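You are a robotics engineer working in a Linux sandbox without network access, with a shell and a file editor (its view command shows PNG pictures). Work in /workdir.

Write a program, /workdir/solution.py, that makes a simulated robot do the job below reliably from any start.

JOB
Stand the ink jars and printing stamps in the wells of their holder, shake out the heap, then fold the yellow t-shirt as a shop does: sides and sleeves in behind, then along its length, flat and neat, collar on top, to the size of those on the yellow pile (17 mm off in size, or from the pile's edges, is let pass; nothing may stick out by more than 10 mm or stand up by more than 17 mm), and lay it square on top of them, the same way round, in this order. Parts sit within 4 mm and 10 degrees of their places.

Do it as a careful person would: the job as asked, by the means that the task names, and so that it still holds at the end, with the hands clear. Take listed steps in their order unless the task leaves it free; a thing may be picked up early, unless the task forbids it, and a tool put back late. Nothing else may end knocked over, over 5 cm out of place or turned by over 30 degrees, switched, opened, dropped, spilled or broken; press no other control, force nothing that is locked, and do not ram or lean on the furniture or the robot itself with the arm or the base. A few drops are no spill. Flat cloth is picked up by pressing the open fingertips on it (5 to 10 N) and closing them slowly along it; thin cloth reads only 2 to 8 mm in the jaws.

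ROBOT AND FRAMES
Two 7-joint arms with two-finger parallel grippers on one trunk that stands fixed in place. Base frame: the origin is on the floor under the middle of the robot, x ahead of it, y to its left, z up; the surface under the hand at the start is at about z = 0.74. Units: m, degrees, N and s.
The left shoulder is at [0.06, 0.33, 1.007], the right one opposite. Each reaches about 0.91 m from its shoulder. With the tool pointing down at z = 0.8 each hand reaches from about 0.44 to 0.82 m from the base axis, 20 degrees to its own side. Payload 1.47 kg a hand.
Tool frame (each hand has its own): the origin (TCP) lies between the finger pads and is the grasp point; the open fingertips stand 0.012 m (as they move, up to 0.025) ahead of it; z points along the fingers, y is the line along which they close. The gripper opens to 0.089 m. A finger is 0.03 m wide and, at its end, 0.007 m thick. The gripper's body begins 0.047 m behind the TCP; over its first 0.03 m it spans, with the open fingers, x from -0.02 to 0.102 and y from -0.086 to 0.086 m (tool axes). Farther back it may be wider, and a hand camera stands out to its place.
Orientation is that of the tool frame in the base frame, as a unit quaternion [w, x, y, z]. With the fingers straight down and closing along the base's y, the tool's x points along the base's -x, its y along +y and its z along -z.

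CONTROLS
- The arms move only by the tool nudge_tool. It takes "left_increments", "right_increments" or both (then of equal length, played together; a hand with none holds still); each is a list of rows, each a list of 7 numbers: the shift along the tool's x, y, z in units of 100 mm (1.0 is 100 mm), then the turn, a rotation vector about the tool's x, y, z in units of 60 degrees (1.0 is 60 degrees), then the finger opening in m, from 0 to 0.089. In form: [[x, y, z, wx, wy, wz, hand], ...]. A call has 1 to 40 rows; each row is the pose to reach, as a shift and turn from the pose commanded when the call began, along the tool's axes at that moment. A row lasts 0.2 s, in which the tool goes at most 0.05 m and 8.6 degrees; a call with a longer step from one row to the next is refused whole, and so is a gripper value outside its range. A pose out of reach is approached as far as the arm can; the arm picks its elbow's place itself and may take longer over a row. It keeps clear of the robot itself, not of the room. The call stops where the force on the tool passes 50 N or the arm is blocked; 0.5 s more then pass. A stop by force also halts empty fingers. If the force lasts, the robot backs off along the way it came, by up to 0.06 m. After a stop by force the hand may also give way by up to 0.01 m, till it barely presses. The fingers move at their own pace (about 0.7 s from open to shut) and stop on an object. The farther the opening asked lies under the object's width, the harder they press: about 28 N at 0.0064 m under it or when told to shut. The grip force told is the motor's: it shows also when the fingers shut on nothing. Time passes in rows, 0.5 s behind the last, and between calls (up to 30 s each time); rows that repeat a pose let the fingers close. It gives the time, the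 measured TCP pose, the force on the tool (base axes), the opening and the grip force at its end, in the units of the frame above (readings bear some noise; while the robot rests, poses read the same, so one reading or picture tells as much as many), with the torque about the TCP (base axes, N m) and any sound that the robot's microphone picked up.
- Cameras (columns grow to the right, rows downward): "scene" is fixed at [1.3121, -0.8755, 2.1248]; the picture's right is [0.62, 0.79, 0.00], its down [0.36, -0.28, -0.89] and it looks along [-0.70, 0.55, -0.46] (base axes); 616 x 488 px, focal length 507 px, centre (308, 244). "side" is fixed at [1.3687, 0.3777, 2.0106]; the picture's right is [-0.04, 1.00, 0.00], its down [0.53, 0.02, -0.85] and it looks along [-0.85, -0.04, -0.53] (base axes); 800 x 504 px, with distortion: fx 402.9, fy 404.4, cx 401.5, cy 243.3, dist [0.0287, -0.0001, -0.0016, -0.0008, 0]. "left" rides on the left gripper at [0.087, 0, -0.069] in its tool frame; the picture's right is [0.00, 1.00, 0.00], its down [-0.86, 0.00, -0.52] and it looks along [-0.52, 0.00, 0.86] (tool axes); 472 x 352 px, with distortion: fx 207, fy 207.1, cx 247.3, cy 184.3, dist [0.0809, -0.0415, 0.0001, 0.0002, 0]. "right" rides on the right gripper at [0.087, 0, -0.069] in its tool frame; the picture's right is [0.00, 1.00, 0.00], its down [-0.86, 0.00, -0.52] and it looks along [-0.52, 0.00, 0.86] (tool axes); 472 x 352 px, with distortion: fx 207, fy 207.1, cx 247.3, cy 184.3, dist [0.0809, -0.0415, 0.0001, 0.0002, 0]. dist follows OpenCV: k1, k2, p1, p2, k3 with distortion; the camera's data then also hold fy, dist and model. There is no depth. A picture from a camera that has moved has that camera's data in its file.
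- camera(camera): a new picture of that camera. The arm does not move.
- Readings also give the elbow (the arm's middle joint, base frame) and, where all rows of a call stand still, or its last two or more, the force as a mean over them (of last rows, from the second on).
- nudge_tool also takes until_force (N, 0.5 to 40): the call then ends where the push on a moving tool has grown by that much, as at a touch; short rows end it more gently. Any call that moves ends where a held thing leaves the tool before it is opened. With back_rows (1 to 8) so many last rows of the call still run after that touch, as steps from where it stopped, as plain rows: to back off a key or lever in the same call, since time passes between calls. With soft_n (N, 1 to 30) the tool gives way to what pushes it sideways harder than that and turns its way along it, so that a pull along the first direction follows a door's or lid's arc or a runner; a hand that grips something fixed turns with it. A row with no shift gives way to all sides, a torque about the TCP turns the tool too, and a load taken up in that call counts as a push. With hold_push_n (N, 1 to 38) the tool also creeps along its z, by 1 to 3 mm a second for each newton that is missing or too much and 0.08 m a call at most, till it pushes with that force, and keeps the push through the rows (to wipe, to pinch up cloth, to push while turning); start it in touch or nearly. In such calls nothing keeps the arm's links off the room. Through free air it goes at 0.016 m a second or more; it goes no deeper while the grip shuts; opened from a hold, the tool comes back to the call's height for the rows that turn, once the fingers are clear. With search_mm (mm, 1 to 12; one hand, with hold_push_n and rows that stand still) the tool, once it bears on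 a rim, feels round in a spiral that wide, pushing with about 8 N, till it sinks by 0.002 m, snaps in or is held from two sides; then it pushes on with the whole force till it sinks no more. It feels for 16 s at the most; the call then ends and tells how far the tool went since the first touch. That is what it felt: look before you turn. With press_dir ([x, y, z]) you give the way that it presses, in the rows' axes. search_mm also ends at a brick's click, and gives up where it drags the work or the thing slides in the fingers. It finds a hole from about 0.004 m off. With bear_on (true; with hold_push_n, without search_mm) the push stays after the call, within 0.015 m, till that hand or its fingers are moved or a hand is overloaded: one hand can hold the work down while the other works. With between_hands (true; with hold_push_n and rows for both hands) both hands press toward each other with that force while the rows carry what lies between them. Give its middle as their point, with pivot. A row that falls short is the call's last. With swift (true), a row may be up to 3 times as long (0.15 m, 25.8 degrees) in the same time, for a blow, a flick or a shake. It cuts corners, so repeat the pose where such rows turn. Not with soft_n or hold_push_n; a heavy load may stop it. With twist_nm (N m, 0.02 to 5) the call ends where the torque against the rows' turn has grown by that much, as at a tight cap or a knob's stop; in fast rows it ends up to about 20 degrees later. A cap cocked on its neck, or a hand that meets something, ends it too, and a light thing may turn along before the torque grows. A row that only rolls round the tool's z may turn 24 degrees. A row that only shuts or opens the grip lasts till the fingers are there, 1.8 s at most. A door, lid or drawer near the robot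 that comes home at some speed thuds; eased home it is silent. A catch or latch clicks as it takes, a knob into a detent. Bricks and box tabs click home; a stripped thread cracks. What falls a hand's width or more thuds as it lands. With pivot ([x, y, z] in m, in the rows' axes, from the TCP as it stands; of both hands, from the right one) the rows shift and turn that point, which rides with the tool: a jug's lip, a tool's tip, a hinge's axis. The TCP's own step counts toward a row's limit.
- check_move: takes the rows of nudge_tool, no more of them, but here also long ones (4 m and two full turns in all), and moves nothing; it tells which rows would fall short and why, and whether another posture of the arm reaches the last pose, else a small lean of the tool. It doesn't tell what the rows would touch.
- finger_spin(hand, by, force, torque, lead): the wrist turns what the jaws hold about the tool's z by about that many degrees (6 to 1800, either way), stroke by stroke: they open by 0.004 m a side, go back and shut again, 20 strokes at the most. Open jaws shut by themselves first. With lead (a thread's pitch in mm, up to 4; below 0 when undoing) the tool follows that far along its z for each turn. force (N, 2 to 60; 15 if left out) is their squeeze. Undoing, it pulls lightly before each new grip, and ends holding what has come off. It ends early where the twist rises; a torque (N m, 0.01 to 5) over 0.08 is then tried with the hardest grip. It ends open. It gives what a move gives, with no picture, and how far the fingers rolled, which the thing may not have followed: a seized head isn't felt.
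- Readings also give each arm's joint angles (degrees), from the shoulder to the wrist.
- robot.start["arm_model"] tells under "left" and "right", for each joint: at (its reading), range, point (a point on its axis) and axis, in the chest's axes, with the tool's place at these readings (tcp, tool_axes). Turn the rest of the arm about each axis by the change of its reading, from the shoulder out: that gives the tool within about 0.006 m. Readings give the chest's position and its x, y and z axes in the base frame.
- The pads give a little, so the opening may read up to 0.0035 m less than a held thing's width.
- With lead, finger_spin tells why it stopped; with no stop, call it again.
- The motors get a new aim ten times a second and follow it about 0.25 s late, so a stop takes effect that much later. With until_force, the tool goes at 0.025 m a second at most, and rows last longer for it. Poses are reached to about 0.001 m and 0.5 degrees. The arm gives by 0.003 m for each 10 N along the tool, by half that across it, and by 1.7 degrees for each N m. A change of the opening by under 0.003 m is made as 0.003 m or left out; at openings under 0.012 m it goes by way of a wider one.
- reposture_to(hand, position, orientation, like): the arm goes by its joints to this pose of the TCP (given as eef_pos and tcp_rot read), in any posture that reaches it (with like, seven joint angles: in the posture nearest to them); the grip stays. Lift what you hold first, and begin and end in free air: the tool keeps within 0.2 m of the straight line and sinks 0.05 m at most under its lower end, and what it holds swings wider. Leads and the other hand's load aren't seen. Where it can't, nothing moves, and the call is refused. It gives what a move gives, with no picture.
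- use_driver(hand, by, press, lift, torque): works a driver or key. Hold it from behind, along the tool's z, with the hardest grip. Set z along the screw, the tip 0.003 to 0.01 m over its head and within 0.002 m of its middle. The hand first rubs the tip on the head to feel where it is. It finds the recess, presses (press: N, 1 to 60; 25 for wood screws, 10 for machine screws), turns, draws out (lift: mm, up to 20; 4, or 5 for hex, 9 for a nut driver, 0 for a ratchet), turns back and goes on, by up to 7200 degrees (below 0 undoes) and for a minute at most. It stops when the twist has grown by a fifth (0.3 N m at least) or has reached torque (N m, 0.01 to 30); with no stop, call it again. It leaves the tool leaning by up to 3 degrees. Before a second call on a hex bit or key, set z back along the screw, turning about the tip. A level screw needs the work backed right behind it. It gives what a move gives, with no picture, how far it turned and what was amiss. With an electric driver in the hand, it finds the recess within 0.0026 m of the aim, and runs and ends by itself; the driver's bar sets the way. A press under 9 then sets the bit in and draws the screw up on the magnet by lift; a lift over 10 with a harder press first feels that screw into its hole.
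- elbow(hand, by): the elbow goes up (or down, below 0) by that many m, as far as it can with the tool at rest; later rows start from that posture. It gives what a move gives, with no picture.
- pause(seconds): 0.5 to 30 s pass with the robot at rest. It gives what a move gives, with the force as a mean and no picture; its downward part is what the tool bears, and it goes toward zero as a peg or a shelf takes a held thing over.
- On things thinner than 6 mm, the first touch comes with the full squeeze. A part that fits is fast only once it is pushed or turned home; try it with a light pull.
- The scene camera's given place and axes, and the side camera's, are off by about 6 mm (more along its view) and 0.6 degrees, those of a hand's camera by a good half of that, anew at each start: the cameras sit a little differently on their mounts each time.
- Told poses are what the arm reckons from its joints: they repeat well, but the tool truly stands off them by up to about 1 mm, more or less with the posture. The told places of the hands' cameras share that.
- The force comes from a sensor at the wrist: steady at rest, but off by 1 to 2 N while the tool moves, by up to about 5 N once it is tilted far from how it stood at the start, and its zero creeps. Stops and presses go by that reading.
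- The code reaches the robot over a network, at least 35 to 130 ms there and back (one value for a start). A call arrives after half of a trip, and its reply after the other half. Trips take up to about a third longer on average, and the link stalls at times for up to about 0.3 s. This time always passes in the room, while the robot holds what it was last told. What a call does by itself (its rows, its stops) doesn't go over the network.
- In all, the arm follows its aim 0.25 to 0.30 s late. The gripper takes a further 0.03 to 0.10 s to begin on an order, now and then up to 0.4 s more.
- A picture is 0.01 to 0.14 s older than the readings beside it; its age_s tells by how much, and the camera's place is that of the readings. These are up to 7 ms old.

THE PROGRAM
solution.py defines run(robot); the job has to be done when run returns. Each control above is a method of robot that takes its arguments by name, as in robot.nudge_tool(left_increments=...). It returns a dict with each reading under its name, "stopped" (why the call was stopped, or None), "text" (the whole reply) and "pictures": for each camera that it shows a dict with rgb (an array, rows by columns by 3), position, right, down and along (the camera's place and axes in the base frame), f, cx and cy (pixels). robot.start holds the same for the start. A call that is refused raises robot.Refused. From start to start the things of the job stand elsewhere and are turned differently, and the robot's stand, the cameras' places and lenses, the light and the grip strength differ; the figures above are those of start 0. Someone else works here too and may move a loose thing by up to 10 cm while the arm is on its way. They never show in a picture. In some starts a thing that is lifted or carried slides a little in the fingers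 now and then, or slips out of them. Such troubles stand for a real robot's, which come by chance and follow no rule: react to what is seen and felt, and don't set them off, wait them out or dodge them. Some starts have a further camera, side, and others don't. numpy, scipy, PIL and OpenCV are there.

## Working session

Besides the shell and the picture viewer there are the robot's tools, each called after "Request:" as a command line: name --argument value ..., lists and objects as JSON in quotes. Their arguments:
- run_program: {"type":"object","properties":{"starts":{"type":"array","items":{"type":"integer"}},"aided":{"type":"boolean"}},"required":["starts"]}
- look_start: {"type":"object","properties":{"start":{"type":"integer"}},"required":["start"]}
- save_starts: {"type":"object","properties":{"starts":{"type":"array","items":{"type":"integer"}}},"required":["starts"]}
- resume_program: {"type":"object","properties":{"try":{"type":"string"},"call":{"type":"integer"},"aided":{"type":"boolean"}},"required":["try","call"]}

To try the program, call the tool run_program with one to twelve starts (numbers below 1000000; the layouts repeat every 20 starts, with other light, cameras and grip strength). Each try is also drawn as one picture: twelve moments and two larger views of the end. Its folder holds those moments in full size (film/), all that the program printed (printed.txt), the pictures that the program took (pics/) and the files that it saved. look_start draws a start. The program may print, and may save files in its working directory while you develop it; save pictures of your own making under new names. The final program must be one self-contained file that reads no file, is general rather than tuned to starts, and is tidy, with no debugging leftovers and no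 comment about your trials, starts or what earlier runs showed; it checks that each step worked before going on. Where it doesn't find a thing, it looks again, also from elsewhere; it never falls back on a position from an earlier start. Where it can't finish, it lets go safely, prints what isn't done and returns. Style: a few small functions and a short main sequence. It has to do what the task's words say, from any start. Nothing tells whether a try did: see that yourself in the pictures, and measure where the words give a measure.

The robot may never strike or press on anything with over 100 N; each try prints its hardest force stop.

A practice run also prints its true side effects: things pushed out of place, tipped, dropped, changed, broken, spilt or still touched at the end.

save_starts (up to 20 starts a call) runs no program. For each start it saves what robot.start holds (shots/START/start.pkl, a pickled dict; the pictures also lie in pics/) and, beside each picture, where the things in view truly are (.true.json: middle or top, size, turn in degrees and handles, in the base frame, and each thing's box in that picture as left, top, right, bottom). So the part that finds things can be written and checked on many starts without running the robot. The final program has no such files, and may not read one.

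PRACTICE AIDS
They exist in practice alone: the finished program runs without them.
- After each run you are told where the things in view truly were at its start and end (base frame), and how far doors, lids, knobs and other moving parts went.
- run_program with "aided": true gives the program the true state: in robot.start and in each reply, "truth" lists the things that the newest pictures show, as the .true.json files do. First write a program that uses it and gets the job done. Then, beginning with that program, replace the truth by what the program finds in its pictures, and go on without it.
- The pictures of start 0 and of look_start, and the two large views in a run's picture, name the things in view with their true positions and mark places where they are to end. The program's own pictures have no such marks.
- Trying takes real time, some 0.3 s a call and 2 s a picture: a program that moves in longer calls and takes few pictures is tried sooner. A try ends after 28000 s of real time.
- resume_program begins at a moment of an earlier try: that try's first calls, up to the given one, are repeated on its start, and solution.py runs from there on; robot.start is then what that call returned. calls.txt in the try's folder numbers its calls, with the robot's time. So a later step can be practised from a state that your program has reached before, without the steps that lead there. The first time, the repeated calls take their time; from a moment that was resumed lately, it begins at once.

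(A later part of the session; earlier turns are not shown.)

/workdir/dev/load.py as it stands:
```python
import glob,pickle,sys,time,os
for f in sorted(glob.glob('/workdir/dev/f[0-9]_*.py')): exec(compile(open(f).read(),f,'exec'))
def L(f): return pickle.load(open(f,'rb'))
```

View /tmp/fin.png

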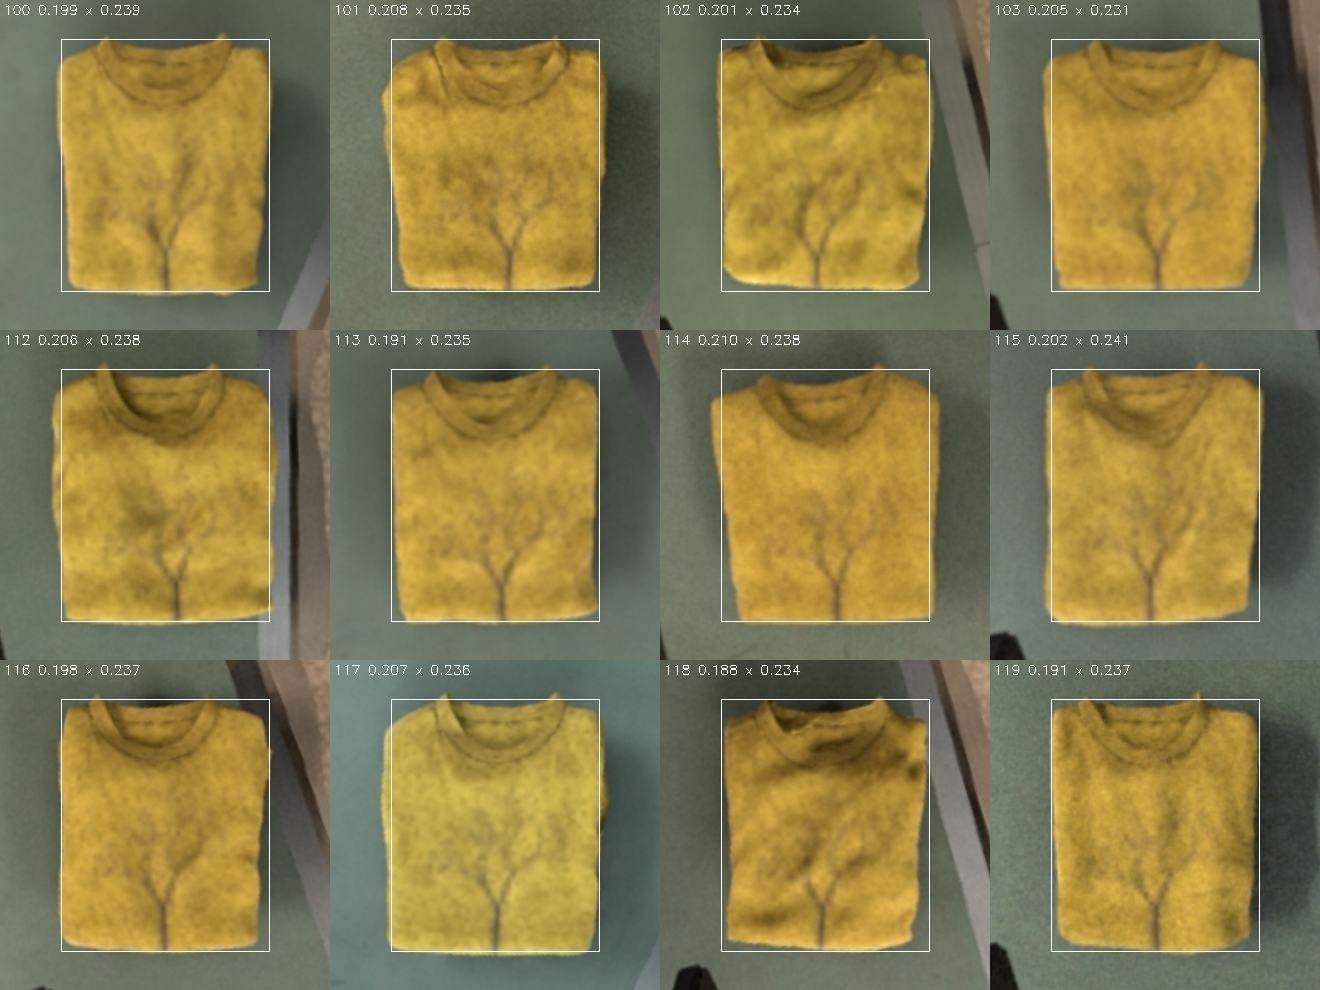

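```bash
cd /workdir/runs; grep -B7 "TROUBLE fold_sides" 023_start112/log.txt | cut -c1-230; echo; grep -B7 -E "TROUBLE fold_(sides|onto)" 023_start119/log.txt | cut -c1-230; echo; grep -A12 "TROUBLE seat 22" -B4 023_start114/log.txt | cut -c1-220
```

```text
  [151 3s t=259.0 ] R[0.3068,-0.1257,0.8923] g0.0888 F[0.0,0.1,0.2] T[-0.01,0.01,0.0] q[38,-24,2,153,0,51,32]
  [152 5s t=262.3 ] L[0.6652,-0.0723,0.9027] g0.0648 F[0.1,-0.7,-0.5] T[0.11,0.0,0.01] q[30,54,7,48,-6,70,-136]
  [153 2s t=264.4 ] L[0.6662,-0.0712,0.8087] g0.0377 F[-0.1,-0.7,-0.4] T[0.12,-0.02,0.01] q[30,62,7,50,-7,64,-136] R[0.3064,-0.126,0.8039] g0.0377 F[0.1,0.1,0.4] T[-0.01,0.01,0.0] q[38,-10,2,159,1,31,31]
  [154 11s t=265.8 ] L[0.6652,-0.0727,0.769] g0.0377 F[0.2,-0.4,0.5] T[0.13,0.04,0.0] q[30,66,7,49,-7,61,-136] R[0.3076,-0.1263,0.7668] g0.0377 F[-0.6,0.2,2.7] T[0.01,0.02,-0.01] q[37,-2,2,160,1,22,31]
  [155 12s t=266.7 ] L[0.6655,-0.0728,0.7685] g0.0377 F[-0.5,-0.3,3.4] T[0.22,0.07,0.01] q[30,66,7,49,-7,61,-136] R[0.3076,-0.1261,0.7664] g0.0377 F[-1.8,-0.8,7.2] T[-0.05,0.03,-0.02] q[37,-2,2,160,0,22,31]
  [156 13s t=267.6 ] L[0.6657,-0.0731,0.7681] g0.0377 F[-0.8,0.2,4.9] T[0.23,0.11,0.01] q[30,66,7,48,-7,61,-136] R[0.3076,-0.1261,0.7664] g0.0377 F[-1.8,-0.7,7.6] T[-0.07,0.01,-0.02] q[37,-2,2,160,0,22,31]
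  [157 31s t=269.4 ] L[0.6665,-0.0786,0.768] g0.0024 F[0.1,0.2,5.0] T[0.17,0.04,0.0] q[31,65,7,50,-7,59,-135] R[0.3089,-0.1317,0.7672] g0.0052 F[0.3,1.5,4.7] T[0.02,0.01,0.0] q[37,-2,2,160,1,22,30]
TROUBLE fold_sides 157 a hand holds too little cloth

see_strip (patch,F(0.2711,-0.0147,-8.6))
  [230 3s t=402.4 ] R[0.4477,-0.1095,0.8933] g0.0887 F[0.3,0.3,-0.1] T[-0.03,0.04,0.0] q[19,-2,8,133,10,44,119]
  [231 3s t=404.2 ] L[0.4686,0.0275,0.9007] g0.0648 F[-0.5,0.7,0.2] T[-0.12,-0.08,0.01] q[4,11,31,118,2,50,-65]
  [232 3s t=406.2 ] L[0.47,0.0308,0.8039] g0.058 F[-0.3,1.3,0.5] T[-0.17,-0.05,0.01] q[4,22,31,124,-6,34,-62] R[0.4478,-0.1109,0.8029] g0.0583 F[0.4,0.2,0.0] T[-0.04,0.06,0.01] q[19,9,9,138,10,28,117]
  [233 24s t=407.6 ] L[0.4697,0.0295,0.7669] g0.058 F[-0.6,1.3,5.9] T[-0.2,-0.03,0.0] q[6,27,28,123,-10,30,-59] R[0.4473,-0.1115,0.7655] g0.0583 F[0.0,0.5,2.3] T[-0.01,0.06,0.0] q[23,15,5,138,13,22,114]
  [234 24s t=408.4 ] L[0.4699,0.0293,0.7669] g0.058 F[-0.9,1.9,6.1] T[-0.17,-0.03,-0.01] q[6,27,28,123,-10,30,-59] R[0.4474,-0.1115,0.7651] g0.0589 F[-0.7,0.0,6.1] T[-0.09,0.11,0.01] q[23,15,5,138,13,22,114]
  [235 288s t=417.0 ] L[0.4702,0.0291,0.7707] g0.0072 F[-0.7,0.7,6.3] T[-0.19,-0.03,0.02] q[6,26,28,123,-10,30,-59] R[0.4485,-0.1115,0.7689] g0.0049 F[0.8,0.8,4.4] T[0.0,0.05,0.0] q[23,15,5,138,13,23,114]
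TROUBLE fold_onto_pile 235 a hand holds too little cloth
--
  [550 2s t=1081.9 ] R[0.3183,-0.1517,0.8922] g0.0887 F[0.1,0.4,0.3] T[-0.06,-0.01,-0.02] q[35,-25,0,154,0,51,23]
  [551 4s t=1085.7 ] L[0.6539,-0.0696,0.9028] g0.0648 F[0.0,1.2,0.5] T[-0.17,0.0,0.0] q[33,53,3,49,-2,72,-133]
  [552 1s t=1086.9 ] L[0.6545,-0.0714,0.8083] g0.038 F[0.8,1.3,1.9] T[-0.2,0.08,0.0] q[32,62,4,50,-3,66,-133] R[0.3177,-0.1521,0.8046] g0.0376 F[0.3,0.5,0.3] T[-0.07,0.03,-0.03] q[34,-11,0,160,0,31,22]
  [553 6s t=1088.5 ] L[0.6538,-0.0703,0.7677] g0.0383 F[-0.5,1.1,4.4] T[-0.15,0.04,0.03] q[32,65,4,49,-4,64,-132] R[0.3197,-0.1515,0.7685] g0.038 F[0.6,-0.5,8.3] T[-0.26,0.17,0.0] q[34,-3,1,161,0,22,23]
  [554 5s t=1089.2 ] L[0.6537,-0.0704,0.7675] g0.0383 F[-0.7,1.5,6.6] T[-0.11,0.04,0.03] q[32,65,3,49,-4,64,-132] R[0.3198,-0.1512,0.7685] g0.038 F[0.4,-1.3,8.1] T[-0.23,0.19,-0.01] q[34,-3,1,161,0,22,23]
  [555 11s t=1090.2 ] L[0.6539,-0.0706,0.7674] g0.0383 F[-1.6,2.1,8.0] T[-0.07,0.05,0.05] q[33,65,3,49,-4,64,-132] R[0.3198,-0.1512,0.7685] g0.038 F[0.3,-1.1,8.3] T[-0.25,0.17,-0.01] q[34,-3,1,161,0,22,23]
  [556 19s t=1091.9 ] L[0.6558,-0.0766,0.7679] g0.0049 F[0.2,2.0,7.1] T[-0.21,-0.04,-0.01] q[33,65,4,49,-4,62,-132] R[0.321,-0.1569,0.7697] g0.002 F[1.1,0.5,6.0] T[-0.15,0.12,-0.03] q[33,-4,0,161,0,22,22]
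TROUBLE fold_sides 556 a hand holds too little cloth

  [20 2s t=41.8 ] L[0.3839,0.1415,0.8022] g0.0688 F[0.2,0.0,0.6] T[0.0,0.02,0.01] q[30,0,0,148,0,32,30]
  [21 2s t=43.4 ] L[0.385,0.141,0.8081] g0.0448 F[-0.2,-0.1,-0.8] T[0.0,-0.02,0.0] q[30,-1,0,148,0,33,30]
  [22 2s t=44.8 stopped in row 5 (left hand): the held thing left the tool; the comman] L[0.3855,0.2085,0.8537] g0.0051 F[0.0,0.1,0.2] T[-0.03,-0.02,0.0] q[25,-13,-5,151,-1,42,21]
  TEXT t: 44.8 left_eef_pos: [0.3855, 0.2085, 0.8537] left_tcp_rot: [0.003, 1.0, 0.0, -0.003] left_ft_force: [0.0, 0.1, 0.2] left_torque: [-0.03, -0.02, 0.0] left_finger_gap: 0.0051 left_grip_force: 3.2 left_joint angles
TROUBLE seat 22 stopped in row 5 (left hand): the held thing left the tool; the commanded pose is now the measured one
  [23 2s t=47.1 ] L[0.3851,0.2086,0.9054] g0.0208 F[0.2,0.0,0.5] T[-0.02,0.03,-0.01] q[25,-19,-4,147,-1,52,21]
  [24 3s t=50.0 ] L[0.4415,0.1172,0.9574] g0.0208 F[0.3,0.1,0.1] T[-0.04,0.05,0.01] q[21,1,14,117,-13,72,131]
SNAP 7 rawbadpart call 25 None t 50.0 real 59
  [26 3s t=54.0 ] L[0.387,0.246,0.8951] g0.0208 F[0.0,0.1,0.5] T[-0.03,0.0,0.0] q[18,-20,-3,150,-2,50,16]
  [27 2s t=55.0 ] L[0.3852,0.2465,0.8366] g0.0888 F[0.1,0.7,-0.3] T[-0.12,-0.01,0.0] q[18,-13,-3,154,-1,38,15]
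SNAP 8 rawbadpart call 28 None t 55.0 real 66
  [29 1s t=56.0 ] L[0.3853,0.2463,0.8777] g0.0888 F[0.1,0.0,0.1] T[0.0,0.01,-0.02] q[17,-19,-3,152,-1,47,16]
  [30 1s t=57.1 ] L[0.3867,0.176,0.8818] g0.0888 F[0.0,0.3,0.3] T[-0.06,0.01,0.0] q[25,-14,0,146,0,47,26]
  [31 1s t=58.1 ] L[0.3862,0.1789,0.8347] g0.0688 F[0.0,0.0,0.6] T[0.01,-0.01,-0.01] q[25,-8,0,150,0,38,25]
  [32 2s t=59.7 stopped in row 1 (left hand): the force on the tool changed by as much] L[0.3865,0.1772,0.8235] g0.0688 F[-0.2,0.9,1.8] T[-0.09,0.02,-0.02] q[25,-6,0,150,0,36,25]
TROUBLE seat 32 the fingers met something beside the jar
  [33 2s t=61.3 ] L[0.3857,0.1781,0.8935] g0.0845 F[0.0,0.2,0.4] T[-0.03,0.0,0.0] q[25,-16,0,146,0,49,25]
```

```bash
cd /workdir/dev; H=0.3 python3 sheet.py /tmp/s.png 210 1500 $(ls ../runs/023_start112/shot* | grep -v raw | sed -n 2,22p) / $(ls ../runs/023_start119/shot* | grep -v raw | sed -n 4,45p)
```

```text
(no output)
```

View /tmp/s.png

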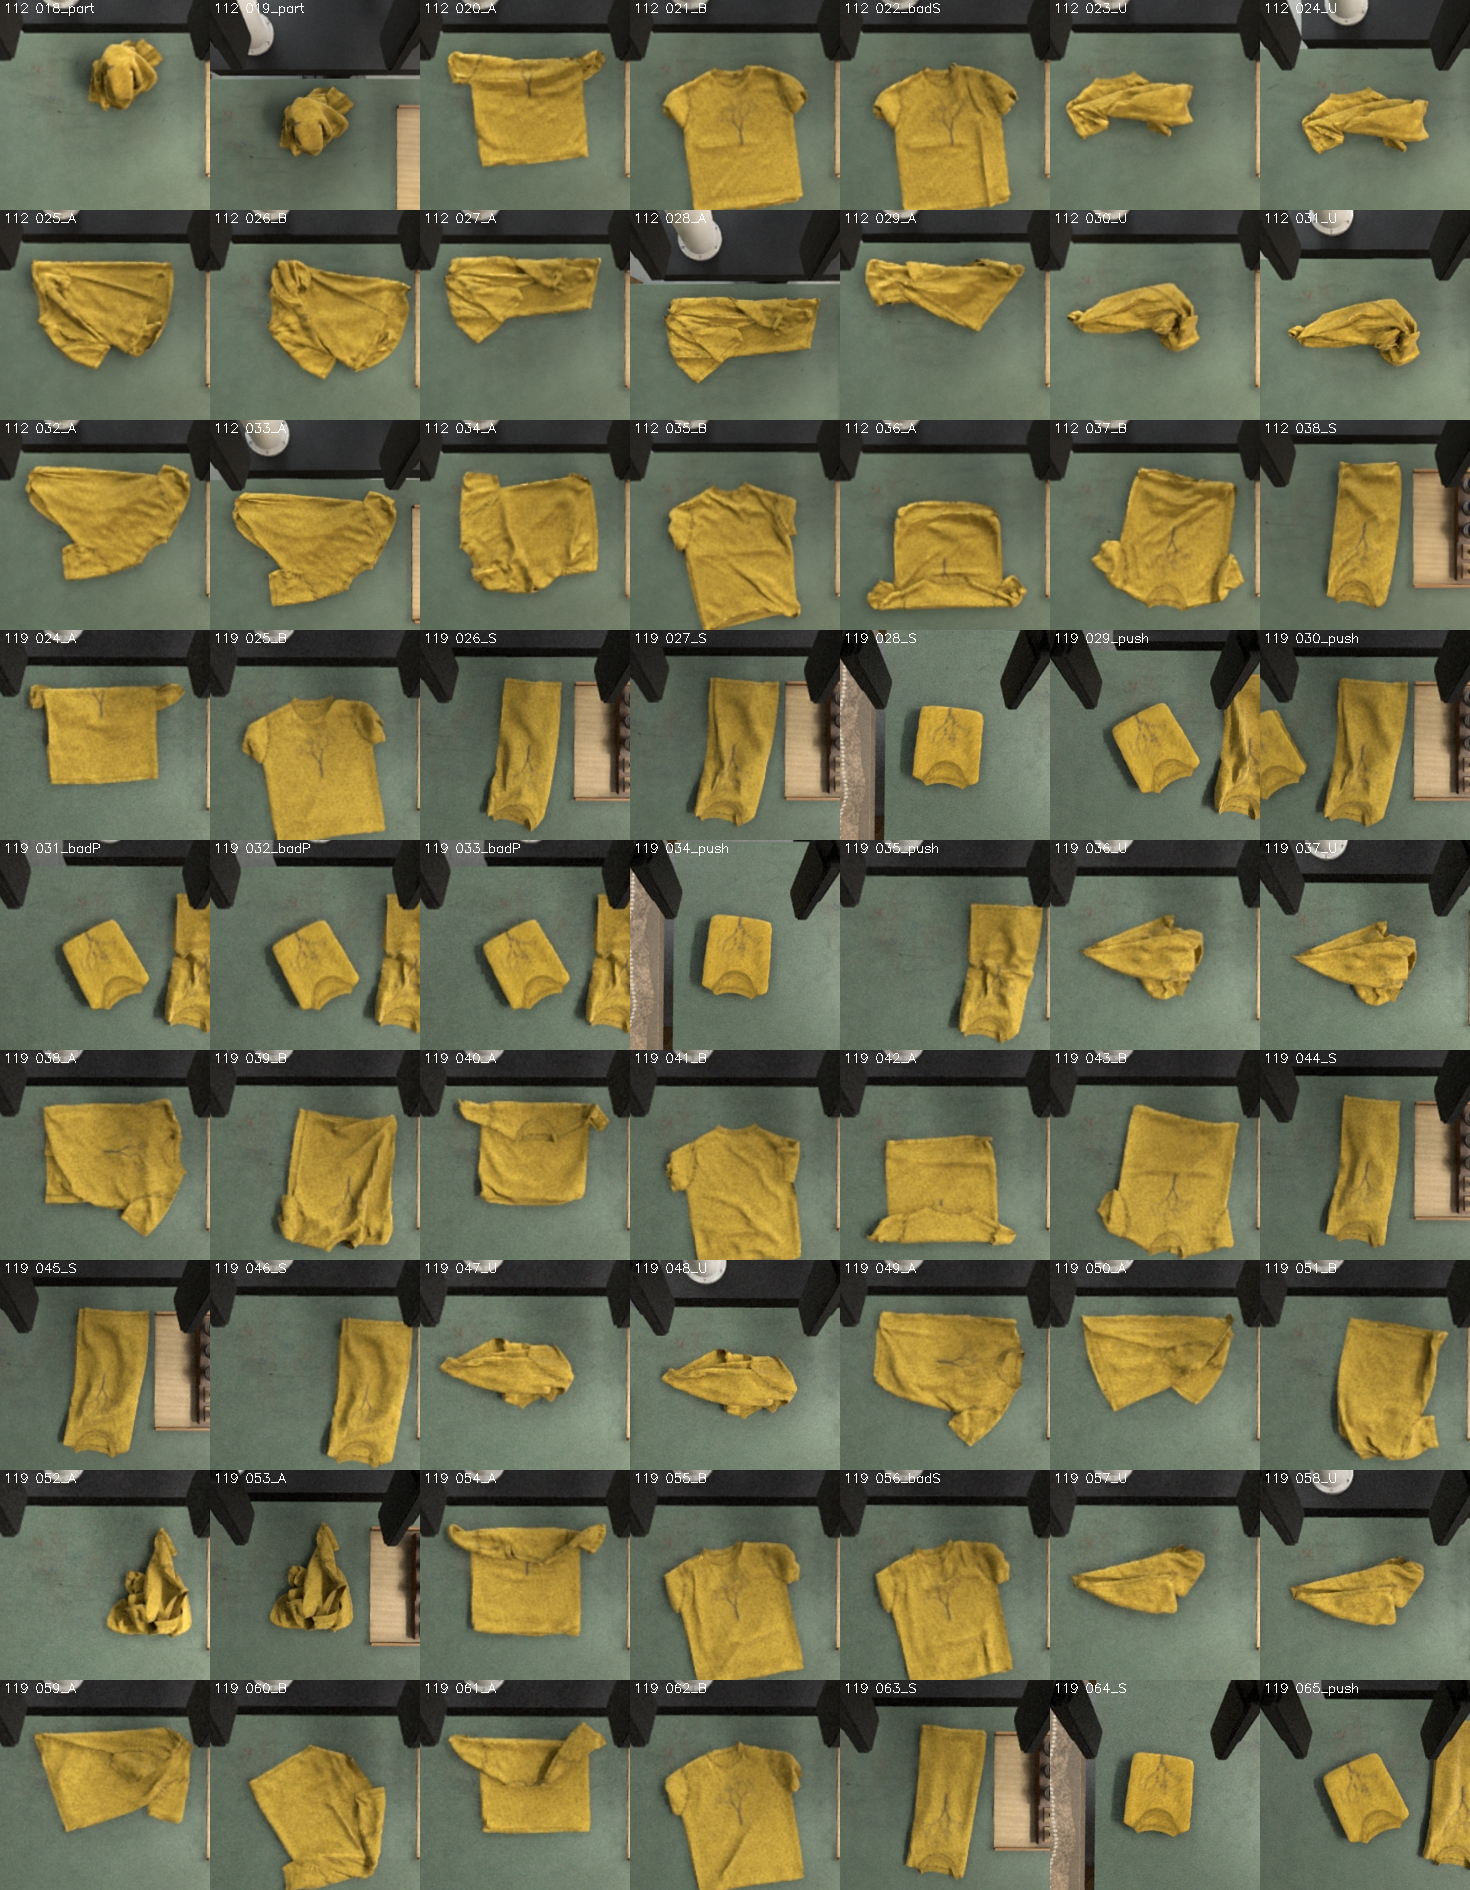

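```bash
cd /workdir/runs; for s in 101 114 119; do echo == $s; grep -m1 -B5 -A4 "lower_into False" 023_start$s/log.txt | cut -c1-190; done; echo; grep -B6 -A3 "TROUBLE seat" 023_start118/log.txt | cut -c1-170;  grep -A32 "stack_shirt False" 023_start119/log.txt | cut -c1-130 | grep -v "^  \[.* L" | head -40
```

```text
== 101
  [102 2s t=164.6 ] L[0.4509,0.2465,0.8369] g0.0449 F[0.1,0.1,-0.8] T[-0.02,0.01,0.0] q[13,-1,-1,142,0,39,12]
  [103 2s t=165.9 ] L[0.4501,0.2456,0.8292] g0.0449 F[-1.6,0.2,2.0] T[0.0,0.07,0.02] q[13,0,-1,142,0,38,12]
  [104 2s t=167.1 ] L[0.4493,0.2465,0.8361] g0.0449 F[0.2,-0.1,-0.7] T[0.01,0.03,0.01] q[13,-1,-1,142,0,39,12]
  [105 2s t=168.4 ] L[0.4497,0.246,0.8288] g0.0449 F[-0.9,0.0,1.2] T[-0.01,0.04,0.02] q[13,0,-1,142,0,38,12]
  [106 2s t=169.4 stopped in row 1 (left hand): the force on the tool changed by as much] L[0.4496,0.2459,0.8285] g0.0449 F[-0.8,0.3,0.9] T[-0.03,0.03,0.01] q[13,0,-1,143,0,37,12]
lower_into False
  [107 3s t=171.1 ] L[0.4512,0.1269,0.8526] g0.0449 F[-0.1,0.1,-0.7] T[-0.02,0.0,0.01] q[20,4,7,132,-1,43,28]
  [108 3s t=173.7 ] L[0.4513,0.1277,0.8062] g0.0449 F[0.1,0.2,-0.5] T[-0.02,0.01,0.01] q[20,10,7,134,-2,36,29]
seat False
  [109 2s t=175.5 ] L[0.4517,0.1281,0.9003] g0.0608 F[0.1,0.3,-0.2] T[-0.04,0.01,0.01] q[20,-1,7,129,0,51,28]
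== 114
  [53 3s t=91.8 ] L[0.3854,0.2457,0.831] g0.0448 F[-0.6,0.2,2.5] T[0.03,0.02,0.01] q[21,-12,-7,155,-3,37,17]
  [54 2s t=93.0 ] L[0.3849,0.2453,0.8342] g0.0448 F[0.1,0.3,-1.0] T[0.02,-0.06,0.0] q[21,-12,-7,155,-3,38,17]
  [55 2s t=94.3 ] L[0.385,0.2449,0.8311] g0.0448 F[-1.1,0.0,3.9] T[0.1,0.1,0.02] q[21,-12,-7,155,-3,37,17]
  [56 2s t=95.6 ] L[0.3831,0.245,0.834] g0.0448 F[1.1,0.2,-1.2] T[-0.01,-0.07,-0.01] q[21,-13,-7,155,-3,38,17]
  [57 2s t=96.8 ] L[0.3838,0.2447,0.8307] g0.0448 F[-1.0,-0.1,4.2] T[0.09,0.06,0.02] q[21,-12,-7,155,-3,37,17]
lower_into False
  [58 3s t=98.5 ] L[0.3775,0.1383,0.8519] g0.0448 F[0.1,-0.2,-0.9] T[0.03,0.02,0.02] q[28,-8,3,147,0,42,31]
  [59 3s t=100.6 stopped in row 2 (left hand): the force on the tool changed by as much] L[0.3779,0.138,0.8258] g0.0448 F[-0.2,0.3,0.3] T[-0.03,-0.04,0.01] q[28,-4,3,148,0,36,31]
seat False
  [60 2s t=102.4 ] L[0.3783,0.1385,0.9005] g0.0611 F[0.0,-0.2,0.5] T[0.02,0.01,0.0] q[28,-14,3,143,1,51,30]
== 119
  [72 1s t=110.9 ] L[0.5567,0.2466,0.8162] g0.0236 F[-0.2,0.2,-0.3] T[-0.02,-0.03,0.0] q[-1,19,11,120,-5,42,13]
  [73 1s t=112.1 ] L[0.5582,0.2475,0.8119] g0.0236 F[-0.5,0.2,1.3] T[-0.02,0.05,0.01] q[-1,20,10,120,-5,41,13]
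  [74 2s t=113.2 stopped in row 1 (left hand): the force on the tool changed by as much] L[0.5595,0.2479,0.81] g0.0236 F[-0.4,0.9,-0.4] T[-0.02,0.0,0.0] q[-1,20,10,120,-5,41,13]
  [75 2s t=114.4 ] L[0.5533,0.2467,0.8185] g0.0236 F[-0.1,0.2,-0.5] T[-0.02,-0.01,0.0] q[-1,18,10,121,-5,41,13]
  [76 1s t=115.5 ] L[0.5545,0.2469,0.8132] g0.0236 F[0.7,0.5,2.8] T[-0.02,0.06,0.01] q[0,19,10,121,-5,41,13]
lower_into False
  [77 2s t=117.1 ] L[0.571,0.1317,0.8326] g0.0236 F[0.4,0.1,-0.4] T[0.0,0.06,0.01] q[10,24,13,109,-7,48,26]
  [78 3s t=119.4 stopped in row 1 (left hand): the force on the tool changed by as much] L[0.5706,0.1324,0.7993] g0.0232 F[0.2,0.1,-0.1] T[0.01,0.0,0.0] q[10,28,12,110,-8,43,27]
seat False
  [79 3s t=121.6 ] L[0.5705,0.1322,0.9035] g0.0389 F[0.2,0.5,-0.1] T[-0.05,0.03,0.0] q[9,18,14,105,-5,57,24]

SNAP 14 rawpart call 77 None t 122.2 real 154
  [78 1s t=123.0 ] L[0.4482,0.2465,0.8773] g0.0889 F[0.0,0.4,0.0] T[-0.05,-0.01,0.01] q[10,-6,2,140,1,46,11]
  [79 2s t=124.9 ] L[0.4509,0.1297,0.8822] g0.0889 F[0.2,0.2,0.1] T[-0.04,0.03,0.01] q[17,1,10,131,0,48,27]
  [80 2s t=126.7 ] L[0.4518,0.1268,0.8343] g0.0686 F[-0.4,0.3,-0.1] T[-0.04,-0.06,0.0] q[17,6,10,133,-2,40,28]
  [81 1s t=128.6 ] L[0.4516,0.1286,0.8015] g0.0686 F[0.2,0.1,-0.1] T[-0.02,0.02,0.0] q[17,11,10,135,-3,35,29]
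  [82 1s t=129.6 ] L[0.4514,0.1291,0.8078] g0.0 F[0.0,0.3,-0.4] T[-0.04,0.01,0.0] q[17,10,10,135,-3,36,29]
TROUBLE seat 82 the jar is not in the fingers
  [83 2s t=131.8 ] L[0.4511,0.1282,0.9049] g0.016 F[-0.1,0.1,-0.4] T[-0.01,-0.02,0.0] q[17,-1,11,129,0,52,26]
  [84 3s t=134.6 ] L[0.4413,0.1182,0.9576] g0.016 F[-0.1,0.1,-0.3] T[-0.01,-0.02,0.0] q[20,1,15,117,-13,72,131]
SNAP 15 rawbadpart call 85 None t 134.6 real 167
stack_shirt False
  [240 4s t=427.8 ] R[0.4399,-0.3329,1.2166] g0.0887 F[0.3,0.4,-0.3] T[-0.05,0.03,-0.02] q[-11,-34,6,115,6,74,-5]
SNAP 31 badP call 241 None t 427.8 real 2106
  [242 3s t=430.1 ] R[0.5208,-0.3132,0.8913] g0.0887 F[0.2,0.3,0.2] T[-0.06,0.03,0.0] q[-25,4,27,125,-3,51,66]
  [243 2s t=431.1 ] R[0.5207,-0.3142,0.8459] g0.0396 F[-0.1,0.1,0.4] T[-0.03,-0.02,0.01] q[-24,9,26,129,-6,43,68]
  [244 2s t=432.4 ] R[0.52,-0.3133,0.809] g0.0396 F[0.0,0.3,-0.5] T[-0.06,-0.01,0.01] q[-23,14,25,130,-10,38,71]
  [245 1s t=433.2 ] R[0.5201,-0.3135,0.8054] g0.0396 F[0.1,-0.2,0.0] T[0.04,0.01,0.0] q[-23,14,25,130,-10,37,71]
  [246 2s t=433.9 ] R[0.5206,-0.3133,0.8032] g0.0396 F[-0.5,0.3,2.3] T[0.03,-0.07,0.02] q[-22,15,24,130,-10,37,71]
  [247 2s t=434.7 ] R[0.5204,-0.3135,0.8014] g0.0396 F[-1.2,0.5,3.9] T[-0.02,-0.05,0.02] q[-22,15,24,130,-10,37,71]
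  [248 2s t=435.5 ] R[0.5208,-0.3133,0.8009] g0.04 F[-1.6,0.4,5.3] T[0.04,0.01,0.01] q[-22,15,24,130,-10,36,71]
  [249 2s t=436.2 ] R[0.521,-0.3135,0.8001] g0.04 F[-2.2,1.5,7.7] T[0.04,0.06,-0.01] q[-22,15,24,130,-10,36,71]
  [250 7s t=439.2 ] R[0.5203,-0.3138,0.8004] g0.0 F[-1.1,0.1,6.9] T[0.0,0.11,-0.01] q[-22,15,24,130,-10,36,71]
  [252 3s t=442.8 ] R[0.5192,-0.3138,0.9013] g0.0301 F[0.3,0.2,-0.2] T[-0.04,0.04,-0.01] q[-24,3,26,125,-2,52,65]
put_down None
  [253 2s t=444.3 ] R[0.5194,-0.3141,0.8924] g0.0887 F[0.2,0.2,-0.3] T[-0.03,0.05,0.0] q[-24,4,26,126,-2,51,65]
  [254 3s t=446.6 ] R[0.4401,-0.3325,1.2163] g0.0887 F[0.4,-0.2,-0.6] T[0.02,0.01,0.01] q[-10,-34,6,115,6,74,-5]
SNAP 32 badP call 255 None t 446.6 real 2143
  [256 3s t=448.9 ] R[0.4854,-0.3331,0.892] g0.0887 F[-0.1,-0.4,0.1] T[0.05,0.0,0.0] q[-8,-3,8,133,1,50,61]
  [257 1s t=449.9 ] R[0.4848,-0.3322,0.8464] g0.0396 F[0.2,-0.1,-0.1] T[0.0,0.05,0.0] q[-8,2,8,136,0,41,62]
  [258 2s t=451.2 ] R[0.4849,-0.3326,0.8073] g0.0396 F[0.5,0.2,0.2] T[-0.04,0.07,0.0] q[-8,7,7,138,-2,35,63]
  [259 1s t=452.0 ] R[0.4853,-0.3329,0.8049] g0.0396 F[0.2,0.4,0.8] T[-0.05,0.02,0.0] q[-8,8,7,138,-2,35,63]
  [260 2s t=452.8 ] R[0.4856,-0.3325,0.8027] g0.0396 F[0.2,0.3,2.7] T[0.06,0.02,0.03] q[-8,8,7,138,-2,34,63]
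  [261 3s t=453.6 ] R[0.4861,-0.3324,0.8011] g0.0396 F[-0.5,0.8,4.5] T[0.05,-0.01,0.03] q[-8,8,7,138,-2,34,63]
  [262 2s t=454.3 ] R[0.486,-0.3324,0.801] g0.0396 F[0.7,1.1,4.3] T[0.08,-0.01,0.02] q[-8,8,7,138,-2,34,63]
  [263 2s t=455.1 ] R[0.4859,-0.3324,0.8003] g0.04 F[-0.1,1.4,6.8] T[0.06,0.05,0.02] q[-8,9,7,138,-2,34,63]
  [264 7s t=458.1 ] R[0.4856,-0.3324,0.8007] g0.0 F[1.1,1.5,5.9] T[0.04,0.02,-0.02] q[-8,8,7,138,-2,34,63]
  [266 3s t=461.3 ] R[0.4852,-0.3324,0.902] g0.0301 F[0.3,-0.1,0.0] T[0.0,0.04,0.0] q[-8,-4,7,132,0,51,61]
put_down None
  [267 2s t=462.8 ] R[0.486,-0.3329,0.8922] g0.0887 F[0.5,0.2,0.1] T[-0.05,0.07,0.0] q[-8,-2,7,133,0,50,61]
```

```bash
cd /workdir/runs; for s in 101 114 119; do echo == $s; grep -m1 -B24 "lower_into False" 023_start$s/log.txt | cut -c1-175 | sed -E 's/ q\[.*//; s/stopped in row (.) .*\] L/STOP\1] L/'; done; for s in 100 101 102 103 112 113 114 115 116 118 119; do grep calibrate 023_start$s/log.txt | tr '\n' ' '; grep -c "" <(sed '/^draw_taut/,$d' 023_start$s/log.txt); done
```

```text
== 101
  [83 1s t=138.2 ] L[0.4479,0.2453,0.8771] g0.0888 F[0.2,0.1,0.2] T[-0.02,0.04,0.0]
  [84 2s t=140.1 ] L[0.4518,0.1283,0.882] g0.0888 F[0.1,-0.1,0.4] T[0.02,0.01,0.01]
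  [85 2s t=142.0 ] L[0.4517,0.1258,0.8342] g0.0688 F[0.1,0.1,0.2] T[-0.03,0.02,0.01]
  [86 2s t=143.9 ] L[0.4507,0.1267,0.801] g0.0688 F[0.2,0.1,0.4] T[-0.02,0.03,0.01]
  [87 3s t=145.5 ] L[0.4505,0.1269,0.8076] g0.0449 F[0.0,0.0,0.1] T[-0.02,0.01,0.0]
  [88 3s t=147.6 ] L[0.4492,0.2446,0.8529] g0.0449 F[0.2,-0.2,-0.5] T[0.02,0.03,0.01]
  [89 2s t=148.9 ] L[0.4488,0.2455,0.8367] g0.0449 F[0.3,0.0,-0.8] T[-0.01,0.05,0.01]
  [90 1s t=150.2 ] L[0.4485,0.2457,0.8358] g0.0449 F[0.3,0.3,-0.7] T[-0.05,0.04,0.01]
  [91 2s t=151.4 ] L[0.4489,0.2445,0.8288] g0.0449 F[0.1,0.3,-0.4] T[-0.05,0.01,0.01]
  [92 2s t=152.5 STOP1] L[0.4488,0.2444,0.8283] g0.0449 F[-0.3,0.0,0.1] T[-0.02,0.02,0.01]
  [93 2s t=153.8 ] L[0.4494,0.2456,0.8358] g0.0449 F[-0.1,0.0,-0.7] T[-0.01,-0.01,0.01]
  [94 2s t=155.1 ] L[0.4492,0.2445,0.8293] g0.0449 F[0.1,0.1,-0.5] T[-0.03,0.02,0.02]
  [95 2s t=156.1 STOP1] L[0.4494,0.2447,0.8289] g0.0449 F[-0.5,0.4,0.3] T[-0.02,0.03,0.01]
  [96 2s t=157.3 ] L[0.4488,0.2464,0.8361] g0.0449 F[0.2,0.0,-0.7] T[-0.01,0.03,0.01]
  [97 2s t=158.6 ] L[0.4486,0.2463,0.8288] g0.0449 F[0.2,0.1,-0.8] T[-0.03,0.03,0.0]
  [98 2s t=159.7 STOP1] L[0.4487,0.2462,0.8289] g0.0449 F[0.0,0.2,-0.6] T[-0.03,0.01,0.01]
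  [99 2s t=160.9 ] L[0.4483,0.2439,0.8359] g0.0449 F[-0.1,0.1,-0.7] T[-0.02,0.0,0.01]
  [100 2s t=162.2 ] L[0.4491,0.2438,0.829] g0.0449 F[0.2,0.0,-0.5] T[0.0,0.02,0.01]
  [101 2s t=163.3 STOP1] L[0.4486,0.2441,0.8276] g0.0449 F[-0.2,0.2,-0.4] T[0.02,0.04,0.01]
  [102 2s t=164.6 ] L[0.4509,0.2465,0.8369] g0.0449 F[0.1,0.1,-0.8] T[-0.02,0.01,0.0]
  [103 2s t=165.9 ] L[0.4501,0.2456,0.8292] g0.0449 F[-1.6,0.2,2.0] T[0.0,0.07,0.02]
  [104 2s t=167.1 ] L[0.4493,0.2465,0.8361] g0.0449 F[0.2,-0.1,-0.7] T[0.01,0.03,0.01]
  [105 2s t=168.4 ] L[0.4497,0.246,0.8288] g0.0449 F[-0.9,0.0,1.2] T[-0.01,0.04,0.02]
  [106 2s t=169.4 STOP1] L[0.4496,0.2459,0.8285] g0.0449 F[-0.8,0.3,0.9] T[-0.03,0.03,0.01]
lower_into False
== 114
  [34 3s t=64.2 ] L[0.441,0.1213,0.947] g0.0845 F[0.3,0.1,0.0] T[-0.02,0.04,0.01]
SNAP 9 rawbadpart call 35 None t 64.2 real 77
  [36 3s t=68.2 ] L[0.386,0.2463,0.8838] g0.0845 F[0.2,0.1,0.1] T[-0.02,0.03,0.01]
  [37 2s t=69.8 ] L[0.3866,0.2463,0.8373] g0.0883 F[-0.3,0.0,0.4] T[0.0,-0.05,0.0]
SNAP 10 rawbadpart call 38 None t 69.8 real 83
  [39 1s t=70.8 ] L[0.3874,0.2456,0.8775] g0.0883 F[-0.3,0.3,-0.1] T[-0.04,-0.03,0.0]
  [40 1s t=72.8 ] L[0.378,0.1387,0.8822] g0.0883 F[-0.1,0.0,0.4] T[-0.01,-0.01,0.0]
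  [41 2s t=74.6 ] L[0.3783,0.1371,0.8337] g0.0688 F[-0.3,0.1,0.0] T[-0.01,-0.04,0.01]
  [42 2s t=76.6 ] L[0.3771,0.1375,0.8019] g0.0688 F[-0.2,0.0,0.3] T[-0.01,-0.03,0.01]
  [43 2s t=78.2 ] L[0.3778,0.1373,0.8075] g0.0448 F[0.0,0.1,-0.6] T[-0.03,0.0,-0.01]
  [44 3s t=80.2 ] L[0.3853,0.2472,0.8533] g0.0448 F[-0.3,-0.2,-0.7] T[0.01,-0.04,0.0]
  [45 3s t=81.6 ] L[0.3863,0.2467,0.8361] g0.0448 F[-1.8,0.6,-0.5] T[0.03,0.1,0.02]
  [46 2s t=82.9 ] L[0.3867,0.2464,0.8364] g0.0448 F[-1.5,0.5,-0.9] T[-0.03,0.07,0.02]
  [47 2s t=84.2 ] L[0.3871,0.246,0.8312] g0.0448 F[-1.2,0.8,4.3] T[0.05,0.14,0.0]
  [48 2s t=85.5 ] L[0.3861,0.2464,0.8333] g0.0448 F[-0.2,0.3,-0.6] T[-0.05,-0.02,0.0]
  [49 3s t=86.7 ] L[0.3878,0.2464,0.8312] g0.0448 F[-2.1,-0.6,4.3] T[-0.04,0.11,-0.03]
  [50 2s t=88.0 ] L[0.3862,0.2461,0.834] g0.0448 F[-0.1,0.4,-0.7] T[-0.08,0.0,0.01]
  [51 2s t=89.2 ] L[0.3875,0.2461,0.8311] g0.0448 F[-2.0,-0.9,3.5] T[-0.02,0.13,0.03]
  [52 2s t=90.5 ] L[0.3855,0.246,0.8337] g0.0448 F[0.5,0.4,-0.8] T[0.01,-0.04,0.01]
  [53 3s t=91.8 ] L[0.3854,0.2457,0.831] g0.0448 F[-0.6,0.2,2.5] T[0.03,0.02,0.01]
  [54 2s t=93.0 ] L[0.3849,0.2453,0.8342] g0.0448 F[0.1,0.3,-1.0] T[0.02,-0.06,0.0]
  [55 2s t=94.3 ] L[0.385,0.2449,0.8311] g0.0448 F[-1.1,0.0,3.9] T[0.1,0.1,0.02]
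  [56 2s t=95.6 ] L[0.3831,0.245,0.834] g0.0448 F[1.1,0.2,-1.2] T[-0.01,-0.07,-0.01]
  [57 2s t=96.8 ] L[0.3838,0.2447,0.8307] g0.0448 F[-1.0,-0.1,4.2] T[0.09,0.06,0.02]
lower_into False
== 119
  [54 2s t=89.7 ] L[0.5608,0.2443,0.8368] g0.0887 F[-0.1,0.1,-0.1] T[-0.02,-0.01,0.0]
SNAP 11 rawpart call 55 None t 89.7 real 114
  [56 1s t=90.6 ] L[0.5608,0.2441,0.8768] g0.0887 F[0.0,0.1,0.0] T[-0.02,0.01,0.0]
  [57 1s t=91.9 ] L[0.5716,0.1323,0.882] g0.0887 F[0.0,0.0,-0.4] T[0.0,0.0,0.01]
  [58 1s t=93.0 ] L[0.5713,0.1321,0.8376] g0.0472 F[0.0,0.1,-0.1] T[0.0,0.0,0.0]
  [59 3s t=96.1 ] L[0.571,0.132,0.7949] g0.0472 F[0.0,0.0,-0.2] T[0.0,0.0,0.0]
  [60 2s t=97.1 ] L[0.5712,0.133,0.7971] g0.0236 F[0.0,0.1,-0.2] T[-0.02,0.0,0.0]
  [61 3s t=99.0 ] L[0.5622,0.2441,0.8352] g0.0236 F[0.0,0.0,-0.3] T[0.01,-0.01,0.0]
SNAP 12 rawpart call 62 None t 99.0 real 127
aim_stamp ([0.5602 0.2465],-0.3007)
  [63 2s t=100.4 ] L[0.56,0.2471,0.8183] g0.0236 F[0.0,0.1,-0.3] T[-0.01,0.01,0.0]
  [64 1s t=101.5 ] L[0.5605,0.2458,0.818] g0.0236 F[0.1,0.3,-0.5] T[-0.04,0.02,0.0]
  [65 2s t=102.7 ] L[0.5605,0.2466,0.8136] g0.0236 F[-1.4,-0.3,4.5] T[0.04,0.07,0.0]
  [66 1s t=103.9 ] L[0.5588,0.247,0.8148] g0.0236 F[0.1,0.0,-0.2] T[0.01,0.01,-0.01]
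  [67 2s t=105.0 ] L[0.5601,0.2457,0.8129] g0.0236 F[0.7,0.1,2.8] T[0.02,0.05,0.0]
  [68 2s t=106.2 ] L[0.5566,0.2475,0.8165] g0.0236 F[0.0,0.2,-0.4] T[-0.03,0.0,0.0]
  [69 1s t=107.4 ] L[0.5589,0.2467,0.8128] g0.0236 F[0.2,-0.8,3.1] T[-0.02,0.05,-0.01]
  [70 2s t=108.6 ] L[0.5575,0.2479,0.8164] g0.0236 F[0.0,0.3,-0.4] T[-0.04,0.0,0.0]
  [71 1s t=109.7 ] L[0.559,0.2462,0.8122] g0.0236 F[-0.4,1.6,3.3] T[-0.01,0.05,-0.01]
  [72 1s t=110.9 ] L[0.5567,0.2466,0.8162] g0.0236 F[-0.2,0.2,-0.3] T[-0.02,-0.03,0.0]
  [73 1s t=112.1 ] L[0.5582,0.2475,0.8119] g0.0236 F[-0.5,0.2,1.3] T[-0.02,0.05,0.01]
  [74 2s t=113.2 STOP1] L[0.5595,0.2479,0.81] g0.0236 F[-0.4,0.9,-0.4] T[-0.02,0.0,0.0]
  [75 2s t=114.4 ] L[0.5533,0.2467,0.8185] g0.0236 F[-0.1,0.2,-0.5] T[-0.02,-0.01,0.0]
  [76 1s t=115.5 ] L[0.5545,0.2469,0.8132] g0.0236 F[0.7,0.5,2.8] T[-0.02,0.06,0.01]
lower_into False
calibrate F(0.4407,0.2453,-0.2) 138
calibrate F(0.4409,0.2449,-0.1) 166
calibrate F(0.4398,0.2460,-0.1) 129
calibrate F(0.4405,0.2459,0.1) 149
calibrate F(0.4409,0.2458,0.1) 139
calibrate F(0.4406,0.2455,0.2) 123
calibrate F(0.4404,0.2462,0.1) 208
calibrate F(0.4382,0.2454,0.1) 133
calibrate F(0.4403,0.2457,0.1) 123
calibrate F(0.4404,0.2466,-0.4) 161
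calibrate F(0.4399,0.2453,-0.1) 177
```

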